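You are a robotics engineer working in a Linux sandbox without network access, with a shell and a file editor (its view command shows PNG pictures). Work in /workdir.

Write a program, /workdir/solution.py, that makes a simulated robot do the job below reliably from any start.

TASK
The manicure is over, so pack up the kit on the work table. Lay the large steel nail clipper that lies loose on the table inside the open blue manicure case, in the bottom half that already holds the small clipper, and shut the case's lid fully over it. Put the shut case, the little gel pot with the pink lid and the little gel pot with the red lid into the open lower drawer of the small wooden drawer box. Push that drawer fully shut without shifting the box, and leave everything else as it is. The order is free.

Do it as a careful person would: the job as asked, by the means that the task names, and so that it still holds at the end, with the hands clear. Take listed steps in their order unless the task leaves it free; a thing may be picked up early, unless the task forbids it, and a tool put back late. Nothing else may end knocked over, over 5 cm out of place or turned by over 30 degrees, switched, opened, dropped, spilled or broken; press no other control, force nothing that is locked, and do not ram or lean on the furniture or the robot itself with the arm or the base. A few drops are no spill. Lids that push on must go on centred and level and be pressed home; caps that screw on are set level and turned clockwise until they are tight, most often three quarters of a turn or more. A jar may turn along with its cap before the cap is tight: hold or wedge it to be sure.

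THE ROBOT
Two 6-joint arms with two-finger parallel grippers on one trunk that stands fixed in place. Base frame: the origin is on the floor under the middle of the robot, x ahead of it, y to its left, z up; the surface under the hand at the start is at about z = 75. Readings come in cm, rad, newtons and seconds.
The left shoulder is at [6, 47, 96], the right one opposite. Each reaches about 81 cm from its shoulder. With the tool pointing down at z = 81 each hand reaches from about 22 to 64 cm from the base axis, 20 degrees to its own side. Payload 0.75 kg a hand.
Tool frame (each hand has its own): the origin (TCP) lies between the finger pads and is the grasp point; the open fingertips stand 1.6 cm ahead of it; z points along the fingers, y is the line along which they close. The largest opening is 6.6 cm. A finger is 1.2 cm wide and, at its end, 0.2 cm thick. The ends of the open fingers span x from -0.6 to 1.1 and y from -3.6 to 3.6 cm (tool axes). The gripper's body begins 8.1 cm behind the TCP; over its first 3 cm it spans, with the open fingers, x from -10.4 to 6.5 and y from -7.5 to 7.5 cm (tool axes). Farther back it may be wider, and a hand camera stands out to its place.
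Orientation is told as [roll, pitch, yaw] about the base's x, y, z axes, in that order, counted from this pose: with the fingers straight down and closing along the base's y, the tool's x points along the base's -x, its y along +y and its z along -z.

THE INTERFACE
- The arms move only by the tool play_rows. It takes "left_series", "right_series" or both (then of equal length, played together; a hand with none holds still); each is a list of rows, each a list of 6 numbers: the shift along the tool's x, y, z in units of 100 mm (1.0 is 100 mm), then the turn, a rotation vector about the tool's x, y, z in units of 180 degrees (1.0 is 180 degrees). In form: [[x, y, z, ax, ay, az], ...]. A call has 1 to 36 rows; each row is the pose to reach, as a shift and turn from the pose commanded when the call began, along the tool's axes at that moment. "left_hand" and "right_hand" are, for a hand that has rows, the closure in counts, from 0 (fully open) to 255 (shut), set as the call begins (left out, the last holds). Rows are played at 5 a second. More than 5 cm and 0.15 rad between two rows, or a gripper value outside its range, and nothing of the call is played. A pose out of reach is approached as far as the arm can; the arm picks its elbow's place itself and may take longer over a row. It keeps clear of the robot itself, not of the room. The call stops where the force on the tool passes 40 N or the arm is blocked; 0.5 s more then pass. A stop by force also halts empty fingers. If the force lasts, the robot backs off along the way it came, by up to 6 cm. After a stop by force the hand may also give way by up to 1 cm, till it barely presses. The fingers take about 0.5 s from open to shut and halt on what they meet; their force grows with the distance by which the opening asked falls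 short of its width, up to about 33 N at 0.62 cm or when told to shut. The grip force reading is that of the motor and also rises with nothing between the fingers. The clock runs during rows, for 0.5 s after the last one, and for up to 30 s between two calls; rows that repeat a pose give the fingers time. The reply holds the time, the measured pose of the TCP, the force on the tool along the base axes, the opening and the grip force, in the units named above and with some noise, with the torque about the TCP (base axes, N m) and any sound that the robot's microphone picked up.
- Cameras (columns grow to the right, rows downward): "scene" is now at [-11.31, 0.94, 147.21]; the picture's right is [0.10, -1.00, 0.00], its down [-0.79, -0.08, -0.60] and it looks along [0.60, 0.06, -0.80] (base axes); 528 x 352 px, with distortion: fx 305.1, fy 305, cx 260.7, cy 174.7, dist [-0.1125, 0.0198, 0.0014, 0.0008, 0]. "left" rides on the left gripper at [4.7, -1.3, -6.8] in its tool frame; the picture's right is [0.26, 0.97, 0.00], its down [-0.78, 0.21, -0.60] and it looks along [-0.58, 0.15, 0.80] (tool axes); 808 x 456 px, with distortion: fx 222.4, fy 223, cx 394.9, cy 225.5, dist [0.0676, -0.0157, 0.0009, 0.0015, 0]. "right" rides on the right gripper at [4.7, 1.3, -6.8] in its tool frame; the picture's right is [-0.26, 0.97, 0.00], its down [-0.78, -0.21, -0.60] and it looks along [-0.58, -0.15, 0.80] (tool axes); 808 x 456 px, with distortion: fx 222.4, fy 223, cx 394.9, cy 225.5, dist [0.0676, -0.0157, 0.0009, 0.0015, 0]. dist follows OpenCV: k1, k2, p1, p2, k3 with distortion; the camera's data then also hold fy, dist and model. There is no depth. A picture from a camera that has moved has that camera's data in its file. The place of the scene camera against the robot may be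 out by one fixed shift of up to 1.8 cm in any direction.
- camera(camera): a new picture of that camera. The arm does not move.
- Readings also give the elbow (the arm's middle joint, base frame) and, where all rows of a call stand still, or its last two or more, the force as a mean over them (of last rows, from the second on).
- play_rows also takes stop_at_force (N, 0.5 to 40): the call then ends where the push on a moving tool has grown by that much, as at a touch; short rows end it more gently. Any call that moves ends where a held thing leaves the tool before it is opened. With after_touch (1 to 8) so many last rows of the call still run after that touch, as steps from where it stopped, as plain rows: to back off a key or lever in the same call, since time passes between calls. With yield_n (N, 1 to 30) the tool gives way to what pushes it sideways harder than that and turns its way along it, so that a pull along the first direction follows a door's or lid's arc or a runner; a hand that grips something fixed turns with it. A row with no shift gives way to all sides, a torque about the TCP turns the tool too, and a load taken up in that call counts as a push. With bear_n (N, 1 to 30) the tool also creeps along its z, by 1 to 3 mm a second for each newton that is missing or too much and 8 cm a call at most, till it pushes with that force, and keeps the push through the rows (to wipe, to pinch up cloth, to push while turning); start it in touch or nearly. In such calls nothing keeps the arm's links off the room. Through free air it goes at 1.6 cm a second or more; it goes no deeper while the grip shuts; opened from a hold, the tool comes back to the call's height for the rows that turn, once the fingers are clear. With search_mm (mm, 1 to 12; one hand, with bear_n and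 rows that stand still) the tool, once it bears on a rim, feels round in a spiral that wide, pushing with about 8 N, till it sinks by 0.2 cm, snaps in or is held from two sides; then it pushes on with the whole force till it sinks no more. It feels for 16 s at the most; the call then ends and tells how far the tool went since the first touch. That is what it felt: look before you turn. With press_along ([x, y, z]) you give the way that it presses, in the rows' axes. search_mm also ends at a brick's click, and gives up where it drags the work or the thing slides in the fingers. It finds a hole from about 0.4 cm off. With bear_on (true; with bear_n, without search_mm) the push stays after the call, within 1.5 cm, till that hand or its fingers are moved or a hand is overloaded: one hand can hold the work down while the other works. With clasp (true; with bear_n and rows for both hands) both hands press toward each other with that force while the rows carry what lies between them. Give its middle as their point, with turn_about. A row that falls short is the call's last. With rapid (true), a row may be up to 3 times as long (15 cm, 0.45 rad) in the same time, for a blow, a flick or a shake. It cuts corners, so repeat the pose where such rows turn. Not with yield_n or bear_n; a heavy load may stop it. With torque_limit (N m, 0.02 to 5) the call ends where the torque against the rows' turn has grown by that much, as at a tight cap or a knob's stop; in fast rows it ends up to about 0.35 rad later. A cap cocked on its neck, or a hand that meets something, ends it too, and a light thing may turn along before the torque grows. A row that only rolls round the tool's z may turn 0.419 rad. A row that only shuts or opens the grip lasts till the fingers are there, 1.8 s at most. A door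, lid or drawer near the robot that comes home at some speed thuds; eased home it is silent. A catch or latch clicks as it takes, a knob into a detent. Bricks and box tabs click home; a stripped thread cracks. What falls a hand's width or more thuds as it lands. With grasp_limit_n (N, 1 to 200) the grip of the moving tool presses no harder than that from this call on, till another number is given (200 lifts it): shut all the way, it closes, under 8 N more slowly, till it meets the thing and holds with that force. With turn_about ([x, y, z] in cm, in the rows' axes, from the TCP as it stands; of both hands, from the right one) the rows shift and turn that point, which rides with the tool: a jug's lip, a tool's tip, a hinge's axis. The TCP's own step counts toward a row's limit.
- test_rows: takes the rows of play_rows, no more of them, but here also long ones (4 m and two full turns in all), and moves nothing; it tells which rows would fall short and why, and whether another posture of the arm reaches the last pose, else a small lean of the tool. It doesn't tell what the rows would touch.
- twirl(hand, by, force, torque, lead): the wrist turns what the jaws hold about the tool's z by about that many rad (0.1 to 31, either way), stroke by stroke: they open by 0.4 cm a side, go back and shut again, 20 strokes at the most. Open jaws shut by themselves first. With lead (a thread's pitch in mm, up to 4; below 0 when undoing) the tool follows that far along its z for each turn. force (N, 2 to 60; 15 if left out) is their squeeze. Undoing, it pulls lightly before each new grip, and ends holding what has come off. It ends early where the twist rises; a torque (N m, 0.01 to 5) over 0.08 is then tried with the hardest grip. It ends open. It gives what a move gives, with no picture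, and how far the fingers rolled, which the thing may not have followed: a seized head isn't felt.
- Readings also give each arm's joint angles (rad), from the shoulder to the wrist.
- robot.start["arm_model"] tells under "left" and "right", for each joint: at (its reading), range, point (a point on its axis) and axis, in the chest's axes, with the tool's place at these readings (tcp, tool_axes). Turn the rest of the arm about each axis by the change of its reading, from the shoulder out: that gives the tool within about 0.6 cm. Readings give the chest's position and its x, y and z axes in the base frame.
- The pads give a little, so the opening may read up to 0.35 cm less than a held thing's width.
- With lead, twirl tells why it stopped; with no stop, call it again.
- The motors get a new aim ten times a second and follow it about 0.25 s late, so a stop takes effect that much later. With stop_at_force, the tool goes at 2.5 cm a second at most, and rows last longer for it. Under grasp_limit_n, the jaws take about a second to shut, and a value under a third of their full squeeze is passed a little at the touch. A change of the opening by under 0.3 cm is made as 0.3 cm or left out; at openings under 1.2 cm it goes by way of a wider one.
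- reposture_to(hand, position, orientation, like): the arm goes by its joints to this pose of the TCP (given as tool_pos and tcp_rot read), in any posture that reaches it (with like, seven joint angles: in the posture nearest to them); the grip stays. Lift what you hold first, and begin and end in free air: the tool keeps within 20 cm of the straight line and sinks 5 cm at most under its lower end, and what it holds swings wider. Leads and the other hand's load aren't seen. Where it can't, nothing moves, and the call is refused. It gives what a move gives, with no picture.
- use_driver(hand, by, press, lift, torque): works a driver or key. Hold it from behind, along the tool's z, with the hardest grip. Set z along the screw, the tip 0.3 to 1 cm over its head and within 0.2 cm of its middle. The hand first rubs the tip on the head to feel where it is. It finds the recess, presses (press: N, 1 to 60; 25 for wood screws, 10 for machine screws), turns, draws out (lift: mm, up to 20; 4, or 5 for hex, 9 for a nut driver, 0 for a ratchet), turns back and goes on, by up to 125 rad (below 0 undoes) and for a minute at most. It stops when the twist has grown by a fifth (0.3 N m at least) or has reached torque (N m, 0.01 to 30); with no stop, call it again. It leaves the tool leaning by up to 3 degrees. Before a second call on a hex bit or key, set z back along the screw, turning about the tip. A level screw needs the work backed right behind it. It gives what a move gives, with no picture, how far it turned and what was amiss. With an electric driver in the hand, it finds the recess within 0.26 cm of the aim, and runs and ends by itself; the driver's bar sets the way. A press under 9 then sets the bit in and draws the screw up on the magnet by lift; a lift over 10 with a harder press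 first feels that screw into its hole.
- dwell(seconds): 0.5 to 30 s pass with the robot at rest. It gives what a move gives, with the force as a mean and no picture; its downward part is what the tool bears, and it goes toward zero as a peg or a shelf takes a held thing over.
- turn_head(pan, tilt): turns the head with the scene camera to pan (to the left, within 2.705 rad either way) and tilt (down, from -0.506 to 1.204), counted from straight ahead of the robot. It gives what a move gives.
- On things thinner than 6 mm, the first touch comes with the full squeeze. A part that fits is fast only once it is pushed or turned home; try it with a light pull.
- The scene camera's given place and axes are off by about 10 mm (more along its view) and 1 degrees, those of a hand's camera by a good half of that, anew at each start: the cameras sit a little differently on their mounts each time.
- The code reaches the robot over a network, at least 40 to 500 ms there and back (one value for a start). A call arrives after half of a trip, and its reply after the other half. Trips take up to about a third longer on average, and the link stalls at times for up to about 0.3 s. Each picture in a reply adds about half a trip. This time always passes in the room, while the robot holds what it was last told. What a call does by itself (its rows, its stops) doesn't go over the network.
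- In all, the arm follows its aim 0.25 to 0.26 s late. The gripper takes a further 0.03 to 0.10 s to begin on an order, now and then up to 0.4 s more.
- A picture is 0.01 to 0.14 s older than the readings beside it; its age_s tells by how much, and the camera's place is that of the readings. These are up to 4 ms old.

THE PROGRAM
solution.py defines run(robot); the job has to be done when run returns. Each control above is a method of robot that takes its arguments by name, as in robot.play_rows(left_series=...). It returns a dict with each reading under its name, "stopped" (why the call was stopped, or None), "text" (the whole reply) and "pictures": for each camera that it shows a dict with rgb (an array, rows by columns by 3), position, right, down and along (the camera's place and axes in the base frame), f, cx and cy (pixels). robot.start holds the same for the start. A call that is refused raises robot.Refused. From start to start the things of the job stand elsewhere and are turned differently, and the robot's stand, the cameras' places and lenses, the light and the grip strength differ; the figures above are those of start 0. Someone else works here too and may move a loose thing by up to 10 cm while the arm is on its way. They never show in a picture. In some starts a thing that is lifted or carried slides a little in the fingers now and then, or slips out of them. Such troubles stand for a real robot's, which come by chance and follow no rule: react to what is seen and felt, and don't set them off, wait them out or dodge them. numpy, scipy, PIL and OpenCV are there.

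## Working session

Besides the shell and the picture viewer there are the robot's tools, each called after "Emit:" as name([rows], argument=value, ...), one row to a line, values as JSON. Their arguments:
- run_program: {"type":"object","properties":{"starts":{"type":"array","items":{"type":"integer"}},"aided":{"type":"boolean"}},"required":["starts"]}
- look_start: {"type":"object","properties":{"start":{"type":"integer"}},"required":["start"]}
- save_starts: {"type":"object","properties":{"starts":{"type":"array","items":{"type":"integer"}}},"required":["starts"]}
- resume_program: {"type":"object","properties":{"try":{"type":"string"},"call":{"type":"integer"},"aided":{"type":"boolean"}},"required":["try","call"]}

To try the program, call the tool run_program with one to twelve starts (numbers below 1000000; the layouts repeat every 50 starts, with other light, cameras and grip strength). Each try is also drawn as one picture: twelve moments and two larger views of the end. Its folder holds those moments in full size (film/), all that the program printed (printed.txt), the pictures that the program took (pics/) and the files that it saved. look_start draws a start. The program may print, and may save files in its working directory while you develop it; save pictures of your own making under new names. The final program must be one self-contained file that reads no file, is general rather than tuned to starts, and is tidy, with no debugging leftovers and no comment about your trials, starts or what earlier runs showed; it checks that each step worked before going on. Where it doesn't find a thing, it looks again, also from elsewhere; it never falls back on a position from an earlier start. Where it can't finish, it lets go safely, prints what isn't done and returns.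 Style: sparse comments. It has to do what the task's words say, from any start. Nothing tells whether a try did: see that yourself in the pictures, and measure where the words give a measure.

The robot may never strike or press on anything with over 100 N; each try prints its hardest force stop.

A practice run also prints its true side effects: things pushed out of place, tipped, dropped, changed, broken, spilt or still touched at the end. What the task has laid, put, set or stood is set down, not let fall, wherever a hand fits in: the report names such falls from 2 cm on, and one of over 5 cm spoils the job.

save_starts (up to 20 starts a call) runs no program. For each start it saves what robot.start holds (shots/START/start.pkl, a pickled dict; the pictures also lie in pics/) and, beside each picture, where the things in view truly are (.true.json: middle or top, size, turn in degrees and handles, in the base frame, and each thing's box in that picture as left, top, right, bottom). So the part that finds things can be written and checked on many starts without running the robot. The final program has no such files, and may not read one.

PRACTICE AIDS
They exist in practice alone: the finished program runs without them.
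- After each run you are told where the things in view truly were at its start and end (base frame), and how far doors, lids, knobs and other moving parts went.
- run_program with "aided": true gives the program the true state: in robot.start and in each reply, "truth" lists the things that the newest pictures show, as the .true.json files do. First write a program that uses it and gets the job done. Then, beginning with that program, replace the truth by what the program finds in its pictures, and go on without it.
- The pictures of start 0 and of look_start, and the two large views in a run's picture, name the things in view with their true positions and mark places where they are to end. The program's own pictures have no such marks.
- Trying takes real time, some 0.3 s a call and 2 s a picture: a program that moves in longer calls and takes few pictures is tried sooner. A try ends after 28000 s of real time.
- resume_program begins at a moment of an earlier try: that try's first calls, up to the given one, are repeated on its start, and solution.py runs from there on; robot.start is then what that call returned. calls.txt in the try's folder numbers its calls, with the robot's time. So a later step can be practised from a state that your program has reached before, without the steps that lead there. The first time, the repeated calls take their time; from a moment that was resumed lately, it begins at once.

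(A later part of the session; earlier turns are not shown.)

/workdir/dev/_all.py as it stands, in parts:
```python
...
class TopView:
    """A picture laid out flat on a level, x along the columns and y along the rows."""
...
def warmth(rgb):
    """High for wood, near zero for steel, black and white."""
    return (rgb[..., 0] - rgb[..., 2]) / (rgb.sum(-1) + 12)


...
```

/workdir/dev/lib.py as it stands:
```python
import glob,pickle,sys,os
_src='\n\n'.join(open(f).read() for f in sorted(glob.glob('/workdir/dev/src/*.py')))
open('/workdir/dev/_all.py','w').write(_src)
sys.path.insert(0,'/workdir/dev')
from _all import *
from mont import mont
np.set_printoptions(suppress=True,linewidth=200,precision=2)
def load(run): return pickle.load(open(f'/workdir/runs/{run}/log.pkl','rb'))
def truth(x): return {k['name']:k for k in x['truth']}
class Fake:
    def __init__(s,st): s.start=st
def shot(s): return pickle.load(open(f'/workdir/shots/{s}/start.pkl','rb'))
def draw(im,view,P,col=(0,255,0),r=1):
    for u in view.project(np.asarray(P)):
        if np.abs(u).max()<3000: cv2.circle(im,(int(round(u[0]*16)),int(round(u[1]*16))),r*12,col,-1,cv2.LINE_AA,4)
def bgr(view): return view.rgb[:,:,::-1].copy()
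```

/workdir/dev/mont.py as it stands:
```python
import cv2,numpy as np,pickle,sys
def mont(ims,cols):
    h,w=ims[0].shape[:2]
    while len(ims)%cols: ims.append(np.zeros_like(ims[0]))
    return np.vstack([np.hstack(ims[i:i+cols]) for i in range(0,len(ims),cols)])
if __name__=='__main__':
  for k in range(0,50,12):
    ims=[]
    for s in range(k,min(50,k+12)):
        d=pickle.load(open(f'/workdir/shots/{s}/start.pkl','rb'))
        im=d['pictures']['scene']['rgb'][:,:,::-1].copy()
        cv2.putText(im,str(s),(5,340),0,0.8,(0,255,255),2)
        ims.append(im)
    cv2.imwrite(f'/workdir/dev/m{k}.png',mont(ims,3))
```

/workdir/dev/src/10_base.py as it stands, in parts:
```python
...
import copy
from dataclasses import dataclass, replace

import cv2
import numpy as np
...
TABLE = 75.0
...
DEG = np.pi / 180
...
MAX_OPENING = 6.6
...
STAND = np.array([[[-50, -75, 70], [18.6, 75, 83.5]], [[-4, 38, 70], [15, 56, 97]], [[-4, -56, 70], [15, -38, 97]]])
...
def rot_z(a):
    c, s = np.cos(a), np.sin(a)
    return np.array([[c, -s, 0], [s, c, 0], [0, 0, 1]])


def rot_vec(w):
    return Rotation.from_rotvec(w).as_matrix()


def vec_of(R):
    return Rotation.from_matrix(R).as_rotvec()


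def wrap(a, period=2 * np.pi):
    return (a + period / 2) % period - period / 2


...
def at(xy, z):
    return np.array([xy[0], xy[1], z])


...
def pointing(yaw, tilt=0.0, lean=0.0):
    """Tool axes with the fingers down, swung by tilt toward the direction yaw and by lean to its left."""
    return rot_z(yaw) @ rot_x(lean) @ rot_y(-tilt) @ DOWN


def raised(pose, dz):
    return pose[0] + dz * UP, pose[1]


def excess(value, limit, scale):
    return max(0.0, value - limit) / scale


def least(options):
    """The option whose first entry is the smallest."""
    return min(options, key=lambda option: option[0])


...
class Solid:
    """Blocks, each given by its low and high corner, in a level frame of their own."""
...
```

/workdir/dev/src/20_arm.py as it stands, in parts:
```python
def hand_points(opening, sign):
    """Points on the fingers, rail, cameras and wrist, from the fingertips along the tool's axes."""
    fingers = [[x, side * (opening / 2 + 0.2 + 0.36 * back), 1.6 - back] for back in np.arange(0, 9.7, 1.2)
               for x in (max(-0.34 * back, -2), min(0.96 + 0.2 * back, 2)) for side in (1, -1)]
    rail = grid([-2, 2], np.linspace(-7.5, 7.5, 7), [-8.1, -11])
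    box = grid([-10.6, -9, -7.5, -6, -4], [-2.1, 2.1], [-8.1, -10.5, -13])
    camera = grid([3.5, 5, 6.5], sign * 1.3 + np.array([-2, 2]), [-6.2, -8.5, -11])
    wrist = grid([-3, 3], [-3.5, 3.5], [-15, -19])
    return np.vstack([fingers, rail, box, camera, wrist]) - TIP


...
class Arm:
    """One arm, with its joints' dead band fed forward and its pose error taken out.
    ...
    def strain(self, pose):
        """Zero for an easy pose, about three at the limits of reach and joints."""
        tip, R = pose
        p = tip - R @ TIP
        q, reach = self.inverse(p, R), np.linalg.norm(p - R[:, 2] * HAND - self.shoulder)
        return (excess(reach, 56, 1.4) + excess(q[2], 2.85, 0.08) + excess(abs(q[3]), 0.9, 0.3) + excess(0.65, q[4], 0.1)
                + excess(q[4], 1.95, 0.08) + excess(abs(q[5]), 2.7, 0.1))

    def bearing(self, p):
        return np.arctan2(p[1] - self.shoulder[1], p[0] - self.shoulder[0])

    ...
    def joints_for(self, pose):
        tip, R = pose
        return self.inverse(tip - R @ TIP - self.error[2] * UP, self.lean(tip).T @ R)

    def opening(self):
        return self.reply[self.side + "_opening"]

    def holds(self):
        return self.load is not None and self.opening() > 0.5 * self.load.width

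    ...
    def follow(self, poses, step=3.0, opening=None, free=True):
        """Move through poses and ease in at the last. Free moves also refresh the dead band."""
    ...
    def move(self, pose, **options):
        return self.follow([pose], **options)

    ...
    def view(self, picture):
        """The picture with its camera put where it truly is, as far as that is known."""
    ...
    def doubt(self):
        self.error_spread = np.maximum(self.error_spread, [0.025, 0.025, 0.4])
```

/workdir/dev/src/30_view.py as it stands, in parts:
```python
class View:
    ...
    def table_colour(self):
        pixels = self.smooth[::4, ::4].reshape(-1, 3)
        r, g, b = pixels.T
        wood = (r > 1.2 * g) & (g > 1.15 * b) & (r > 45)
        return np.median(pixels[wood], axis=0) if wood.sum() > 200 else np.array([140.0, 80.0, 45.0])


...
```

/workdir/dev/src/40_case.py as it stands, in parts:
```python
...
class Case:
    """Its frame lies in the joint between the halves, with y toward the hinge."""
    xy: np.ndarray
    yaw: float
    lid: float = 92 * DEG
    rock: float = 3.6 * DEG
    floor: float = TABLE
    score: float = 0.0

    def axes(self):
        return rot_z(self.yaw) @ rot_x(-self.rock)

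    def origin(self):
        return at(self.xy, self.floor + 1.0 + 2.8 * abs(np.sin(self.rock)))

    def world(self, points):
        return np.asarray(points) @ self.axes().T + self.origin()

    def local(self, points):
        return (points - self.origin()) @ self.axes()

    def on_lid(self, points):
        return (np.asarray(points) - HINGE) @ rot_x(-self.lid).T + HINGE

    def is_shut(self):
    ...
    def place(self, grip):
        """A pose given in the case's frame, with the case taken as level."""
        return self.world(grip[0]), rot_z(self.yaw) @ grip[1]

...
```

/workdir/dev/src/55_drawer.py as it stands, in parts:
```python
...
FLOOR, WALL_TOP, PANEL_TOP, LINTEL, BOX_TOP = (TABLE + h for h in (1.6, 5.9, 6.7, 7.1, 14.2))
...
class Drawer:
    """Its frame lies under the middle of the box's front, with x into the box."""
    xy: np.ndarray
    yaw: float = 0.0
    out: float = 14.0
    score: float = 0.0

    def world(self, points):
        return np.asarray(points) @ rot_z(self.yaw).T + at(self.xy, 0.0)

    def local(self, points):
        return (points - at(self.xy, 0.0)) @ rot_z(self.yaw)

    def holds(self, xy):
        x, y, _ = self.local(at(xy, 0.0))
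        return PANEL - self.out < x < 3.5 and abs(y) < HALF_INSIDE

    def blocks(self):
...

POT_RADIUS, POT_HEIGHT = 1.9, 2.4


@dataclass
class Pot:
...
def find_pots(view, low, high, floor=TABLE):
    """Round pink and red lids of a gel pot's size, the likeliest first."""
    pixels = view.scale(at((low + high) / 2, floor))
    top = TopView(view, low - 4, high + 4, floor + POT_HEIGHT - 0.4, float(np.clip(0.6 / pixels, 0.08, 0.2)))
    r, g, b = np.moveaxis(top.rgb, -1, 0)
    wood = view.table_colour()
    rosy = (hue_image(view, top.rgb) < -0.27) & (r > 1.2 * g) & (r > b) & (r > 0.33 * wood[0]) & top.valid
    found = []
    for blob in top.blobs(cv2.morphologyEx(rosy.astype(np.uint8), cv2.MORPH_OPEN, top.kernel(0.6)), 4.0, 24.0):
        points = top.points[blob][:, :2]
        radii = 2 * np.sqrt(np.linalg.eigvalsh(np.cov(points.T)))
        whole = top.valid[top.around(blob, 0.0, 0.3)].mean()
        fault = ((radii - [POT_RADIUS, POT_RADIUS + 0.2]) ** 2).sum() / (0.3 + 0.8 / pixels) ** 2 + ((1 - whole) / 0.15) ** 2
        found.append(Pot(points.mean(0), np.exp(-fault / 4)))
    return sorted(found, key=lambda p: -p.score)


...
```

```bash
cd /workdir/dev; cat > src/60_room.py <<'E'
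TABLE_LOW, TABLE_HIGH = np.array([19.0, -60.0]), np.array([72.0, 58.0])
CRUISE = TABLE + 9.5


def floor_under(drawer, xy):
    return FLOOR if drawer.holds(xy) else TABLE


def table_edge(view):
    """How near to the robot the table's top begins."""
    top = TopView(view, [10, -25], [60, 15], TABLE, 0.5)
    wood = (warmth(top.rgb) > 0.6 * warmth(view.table_colour())) & (top.rgb[..., 0] > 0.4 * view.table_colour()[0]) & top.valid
    return float(np.median(top.points[0, wood.argmax(1), 0]))


class Room:
    """What is known of the things on the table, and the ways that a hand can take among them."""

    def __init__(self):
        self.drawer, self.case, self.clipper = None, None, None
        self.pots, self.stowed_pots = [], []
        self.edge = 0.0

    def solids(self, without=()):
        solids = [Solid(np.zeros(3), 0.0, STAND)]
        for thing in (self.drawer, self.case, self.clipper, *self.pots, *self.stowed_pots):
            if thing is not None and not any(thing is other for other in without):
                solids.append(thing.solid())
        return solids

    def gap(self, points, solids):
        return min(solid.gap(points) for solid in solids)

    def fault(self, arm, pose, opening, solids, margin=1.8):
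        """Zero where a hand can come down to this pose with ease, about three where it cannot."""
        fault = max(arm.strain(pose), arm.strain(raised(pose, 6)))
        if fault > 8:
            return fault + 10
        points = hand_points(opening, arm.sign) @ pose[1].T + pose[0]
        return fault + excess(margin, self.gap(points, solids), margin / 3)

    def route(self, arm, goal, height):
        """Up to a height, across and down, turning the way that the wrist's range allows."""
        (a, R0), (b, R1) = arm.pose(), goal
        a, b = at(a, max(a[2], height)), at(b, max(b[2], height))
        turn = wrap(np.arctan2(-R1[0, 1], R1[1, 1]) - np.arctan2(-R0[0, 1], R0[1, 1]))
        options = []
        for angle in (turn, turn - np.copysign(2 * np.pi, turn)):
            rest = vec_of(rot_z(-angle) @ R1 @ R0.T)
            shares = np.linspace(0, 1, 2 + int(max(abs(angle) / 0.35, np.linalg.norm(b - a) / 3)))
            poses = [(a + t * (b - a), rot_z(t * angle) @ rot_vec(t * rest) @ R0) for t in shares]
            options.append((np.abs(np.diff([arm.joints_for(pose)[5] for pose in poses])).sum(), poses))
        return least(options)[1]

    def travel(self, arm, goal, height=CRUISE, opening=None, without=()):
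        points = hand_points(max(arm.opening(), opening or 0), arm.sign)
        if arm.load is not None:
            points = np.vstack([points, arm.load.points()])
        solids = self.solids(without)
        for level in np.arange(height, TABLE + 30):
            poses = self.route(arm, goal, level)
            if self.gap(np.vstack([points @ R.T + tip for tip, R in poses]), solids) > 1.3:
                break
        if poses[0][0][2] > arm.pose()[0][2] + 1:
            arm.move(poses[0], step=1.5 if arm.load else 2.5)
        arm.doubt()
        arm.follow(poses[1:] + [goal] * bool(poses[-1][0][2] > goal[0][2]), step=2.0 if arm.load else 3.2, opening=opening)

    def overlook(self, arm, xy, yaw=None, distance=11.0):
        """The fault and pose of a hand that looks at a place, if possible along the line that yaw gives."""
        yaw = arm.bearing(xy) if yaw is None else yaw
        options, solids = [], self.solids()
        for turn in np.arange(8) * np.pi / 4:
            for tilt in np.array([-30, -15, 0, 15, 30, 42]) * DEG:
                R = pointing(yaw + turn, tilt)
                pose = at(xy, floor_under(self.drawer, xy) if self.drawer else TABLE) - R[:, 2] * distance / R[2, 2] * -1, R
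                liking = 0.8 * abs(np.sin(turn)) + abs(tilt) + 0.1 * abs(wrap(yaw + turn - arm.bearing(xy)))
                options.append((self.fault(arm, pose, MAX_OPENING, solids, 3.0) + liking, pose))
        return least(options)
E
python3 - <<'E'
s=open('/workdir/dev/src/60_room.py').read()
s=s.replace("at(xy, floor_under(self.drawer, xy) if self.drawer else TABLE) - R[:, 2] * distance / R[2, 2] * -1, R","at(xy, self.floor(xy)) + R[:, 2] * distance / R[2, 2], R")
s=s.replace('''def floor_under(drawer, xy):
    return FLOOR if drawer.holds(xy) else TABLE


''','').replace('''    def solids(self, without''','''    def floor(self, xy):
        return FLOOR if self.drawer is not None and self.drawer.holds(xy) else TABLE

    def solids(self, without''')
open('/workdir/dev/src/60_room.py','w').write(s)
s=open('/workdir/dev/src/55_drawer.py').read()
s=s.replace('''    score: float = 0.0

    def solid(self, floor):
        return Solid(at(self.xy, floor), 0.0, np.array([[[-1.9, -1.1, 0], [1.9, 1.1, POT_HEIGHT]], [[-1.1, -1.9, 0], [1.1, 1.9, POT_HEIGHT]]]))
''','''    floor: float = TABLE
    score: float = 0.0

    def solid(self):
        return Solid(at(self.xy, self.floor), 0.0, POT_BLOCKS)

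    def held(self, yaw, tilt):
        """The pose of a hand whose pads lie on the lid's rim."""
        R = pointing(yaw, tilt)
        return at(self.xy, self.floor + 1.95) + 1.15 * R[:, 2], R
''').replace('Pot(points.mean(0), ','Pot(points.mean(0), floor, ').replace('''POT_RADIUS, POT_HEIGHT = 1.9, 2.4
''','''POT_RADIUS, POT_HEIGHT = 1.9, 2.4
POT_BLOCKS = np.array([[[-x, -y, 0], [x, y, POT_HEIGHT]] for x, y in ((1.5, 1.5), (1.9, 0.8), (0.8, 1.9))])
''')
open('/workdir/dev/src/55_drawer.py','w').write(s)
s=open('/workdir/dev/src/20_arm.py').read()
s=s.replace("def hand_points(opening, sign):","@lru_cache(64)\ndef hand_points(opening, sign):")
open('/workdir/dev/src/20_arm.py','w').write(s)
s=open('/workdir/dev/src/10_base.py').read()
s=s.replace("from dataclasses import dataclass, replace\n","from dataclasses import dataclass, replace\nfrom functools import lru_cache\n")
open('/workdir/dev/src/10_base.py','w').write(s)
E
cat > t15.py <<'E'
from lib import *
A=Arm(Fake(shot(0)),'left')
for cx,cy in ((44.8,15),(39.8,20),(49.8,10),(59.8,20)):
    r=Room(); d=r.drawer=Drawer(np.array([cx+7.2,cy])); S=r.solids(); print('DRAWER',cx,cy)
    o=[]
    for x in (-7,-6.6,-6.2):
      for y in (-4.3,):
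        c=Case(d.world([x,y,0])[:2],0,0,0,FLOOR)
        for flip in (0,np.pi):
          for tilt in range(-30,31,5):
            p=c.place((np.array([-1.9,0,-.7]),pointing(flip,tilt*DEG)))
            o.append((round(r.fault(A,p,6.6,S),2),round(A.strain(p),2),x,y,round(flip),tilt))
    print(*sorted(o)[:7],sep='\n')
    r.case=Case(d.world([-6.6,-4.3,0])[:2],0,0,0,FLOOR); S=r.solids()
    for y in (2.5,3.5,4.5,5.5,6.5):
        row=''
        for x in (-10,-9.5,-9,-8,-7,-6,-5,-4.5):
            pot=Pot(d.world([x,y,0])[:2],FLOOR)
            f,yw,t=min((r.fault(A,pot.held(yw*DEG,t*DEG),4.6,S),yw,t) for yw in range(-180,180,30) for t in (-30,-20,-10,0,10,20,30))
            row+=f' {x}:{f:.1f}({yw},{t})'
        print(y,row)
E
python3 t15.py | sed 's/np.float64//g'
```

```text
DRAWER 44.8 15
((0.5), 0.0, -7, -4.3, 3, 0)
((0.5), 0.0, -6.6, -4.3, 3, 0)
((0.5), 0.0, -6.2, -4.3, 3, 0)
((0.62), 0.0, -7, -4.3, 3, 5)
((0.66), 0.0, -7, -4.3, 3, -5)
((0.66), 0.0, -6.6, -4.3, 3, -5)
((0.66), 0.0, -6.2, -4.3, 3, -5)
2.5  -10:1.6(-180,0) -9.5:1.6(-180,-10) -9:1.6(-180,-10) -8:1.6(-180,-10) -7:1.6(-180,-10) -6:1.6(-180,-10) -5:2.0(-180,-20) -4.5:1.9(-180,-20)
3.5  -10:0.2(-180,10) -9.5:0.2(-180,0) -9:0.0(-180,0) -8:0.0(-180,0) -7:0.2(-180,-10) -6:0.6(-150,-10) -5:0.8(-180,-20) -4.5:1.0(-150,-20)
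4.5  -10:0.0(-180,10) -9.5:0.2(-180,0) -9:0.0(-180,0) -8:0.0(-180,-10) -7:0.0(-180,-10) -6:0.4(-150,-20) -5:0.2(-150,-20) -4.5:1.0(-150,-20)
5.5  -10:0.6(-180,10) -9.5:0.5(-180,0) -9:0.5(-180,0) -8:0.5(-180,0) -7:0.4(-150,-10) -6:0.4(-150,-20) -5:0.2(-150,-20) -4.5:1.0(-150,-20)
6.5  -10:2.1(-180,0) -9.5:2.1(-180,0) -9:2.1(-180,0) -8:1.6(30,20) -7:1.6(30,20) -6:1.4(-150,-20) -5:1.4(-150,-20) -4.5:1.4(30,30)
DRAWER 39.8 20
((0.5), 0.0, -7, -4.3, 3, 0)
((0.5), 0.0, -6.6, -4.3, 3, 0)
((0.5), 0.0, -6.2, -4.3, 3, 0)
((0.62), 0.0, -7, -4.3, 3, 5)
((0.66), 0.0, -7, -4.3, 3, -5)
((0.66), 0.0, -6.6, -4.3, 3, -5)
((0.66), 0.0, -6.2, -4.3, 3, -5)
2.5  -10:1.6(-180,0) -9.5:1.6(-180,0) -9:1.6(-180,0) -8:1.6(-180,0) -7:1.6(-180,0) -6:1.6(-150,-10) -5:2.0(-150,-20) -4.5:2.0(-150,-20)
3.5  -10:0.2(-180,10) -9.5:0.2(-180,0) -9:0.0(-180,0) -8:0.0(-180,0) -7:0.6(-150,-10) -6:0.6(-150,-10) -5:1.0(-150,-20) -4.5:1.0(-150,-20)
4.5  -10:0.0(-180,10) -9.5:0.2(-180,0) -9:0.0(-180,0) -8:0.0(-180,0) -7:0.4(-150,-10) -6:0.4(-150,-20) -5:0.2(-150,-20) -4.5:1.0(-150,-20)
5.5  -10:0.6(-180,10) -9.5:0.5(-180,0) -9:0.5(-180,0) -8:0.5(-180,0) -7:0.4(-150,-10) -6:0.4(-150,-20) -5:0.2(-150,-20) -4.5:1.0(-150,-20)
6.5  -10:2.1(-180,0) -9.5:2.1(-180,0) -9:2.1(-180,0) -8:1.7(30,20) -7:1.6(30,20) -6:1.4(-150,-20) -5:1.4(-150,-20) -4.5:1.4(30,30)
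DRAWER 49.8 10
((0.92), 0.0, -6.6, -4.3, 0, 20)
((0.98), 0.0, -6.2, -4.3, 3, -15)
((1.03), 0.0, -6.2, -4.3, 0, 20)
((1.34), 0.0, -6.2, -4.3, 0, 25)
((1.43), (0.25), -6.6, -4.3, 3, -10)
((1.55), 0.0, -7, -4.3, 0, 20)
((1.6), 0.0, -6.6, -4.3, 3, -15)
2.5  -10:1.6(-180,0) -9.5:1.6(-180,-10) -9:1.6(-180,-10) -8:1.6(-180,-10) -7:1.6(-180,-10) -6:1.6(-180,-10) -5:1.8(-180,-20) -4.5:1.8(-180,-20)
3.5  -10:0.2(-180,10) -9.5:0.2(-180,0) -9:0.0(-180,0) -8:0.0(-180,0) -7:0.2(-180,-10) -6:0.4(-180,-20) -5:0.4(-180,-20) -4.5:1.0(-150,-20)
4.5  -10:0.0(-180,10) -9.5:0.2(-180,0) -9:0.0(-180,0) -8:0.0(-180,-10) -7:0.0(-180,-20) -6:0.0(-180,-20) -5:0.2(-150,-20) -4.5:1.0(-150,-20)
5.5  -10:0.6(-180,10) -9.5:0.5(-180,0) -9:0.5(-180,0) -8:0.5(-180,0) -7:0.4(-150,-10) -6:0.4(-150,-20) -5:0.2(-150,-20) -4.5:1.0(-150,-20)
6.5  -10:2.1(-180,0) -9.5:2.1(-180,0) -9:2.1(-180,0) -8:1.6(30,20) -7:1.6(30,20) -6:1.4(-150,-20) -5:1.4(-150,-20) -4.5:1.4(30,30)
DRAWER 59.8 20
((0.92), 0.0, -6.6, -4.3, 0, 20)
((1.09), 0.0, -6.2, -4.3, 0, 20)
((1.34), 0.0, -6.2, -4.3, 0, 25)
((1.55), 0.0, -7, -4.3, 0, 20)
((1.59), (0.27), -6.2, -4.3, 3, -15)
((1.7), 0.0, -6.6, -4.3, 0, 25)
((1.79), 0.0, -6.2, -4.3, 3, -20)
2.5  -10:2.0(0,20) -9.5:1.6(-180,-10) -9:1.6(-180,-10) -8:1.6(-180,-10) -7:1.5(-30,20) -6:1.8(-180,-20) -5:1.8(-180,-20) -4.5:1.8(-180,-20)
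3.5  -10:1.4(-180,0) -9.5:1.0(-180,0) -9:0.5(-180,-10) -8:0.2(-180,-10) -7:0.2(-180,-10) -6:0.4(-180,-20) -5:0.4(-180,-20) -4.5:1.2(-180,-20)
4.5  -10:1.2(-180,0) -9.5:0.8(-180,0) -9:0.5(-180,-10) -8:0.0(-180,-10) -7:0.0(-180,-20) -6:0.0(-180,-20) -5:0.3(-180,-20) -4.5:1.2(-180,-20)
5.5  -10:1.4(-180,0) -9.5:1.0(-180,0) -9:0.7(-180,-10) -8:0.7(-180,-10) -7:0.6(-150,-10) -6:0.4(-150,-20) -5:0.3(-150,-20) -4.5:1.2(-180,-20)
6.5  -10:2.2(0,10) -9.5:2.2(-180,-10) -9:2.2(0,20) -8:1.6(30,20) -7:1.6(30,20) -6:1.4(-150,-20) -5:1.4(-150,-20) -4.5:1.4(30,30)
```

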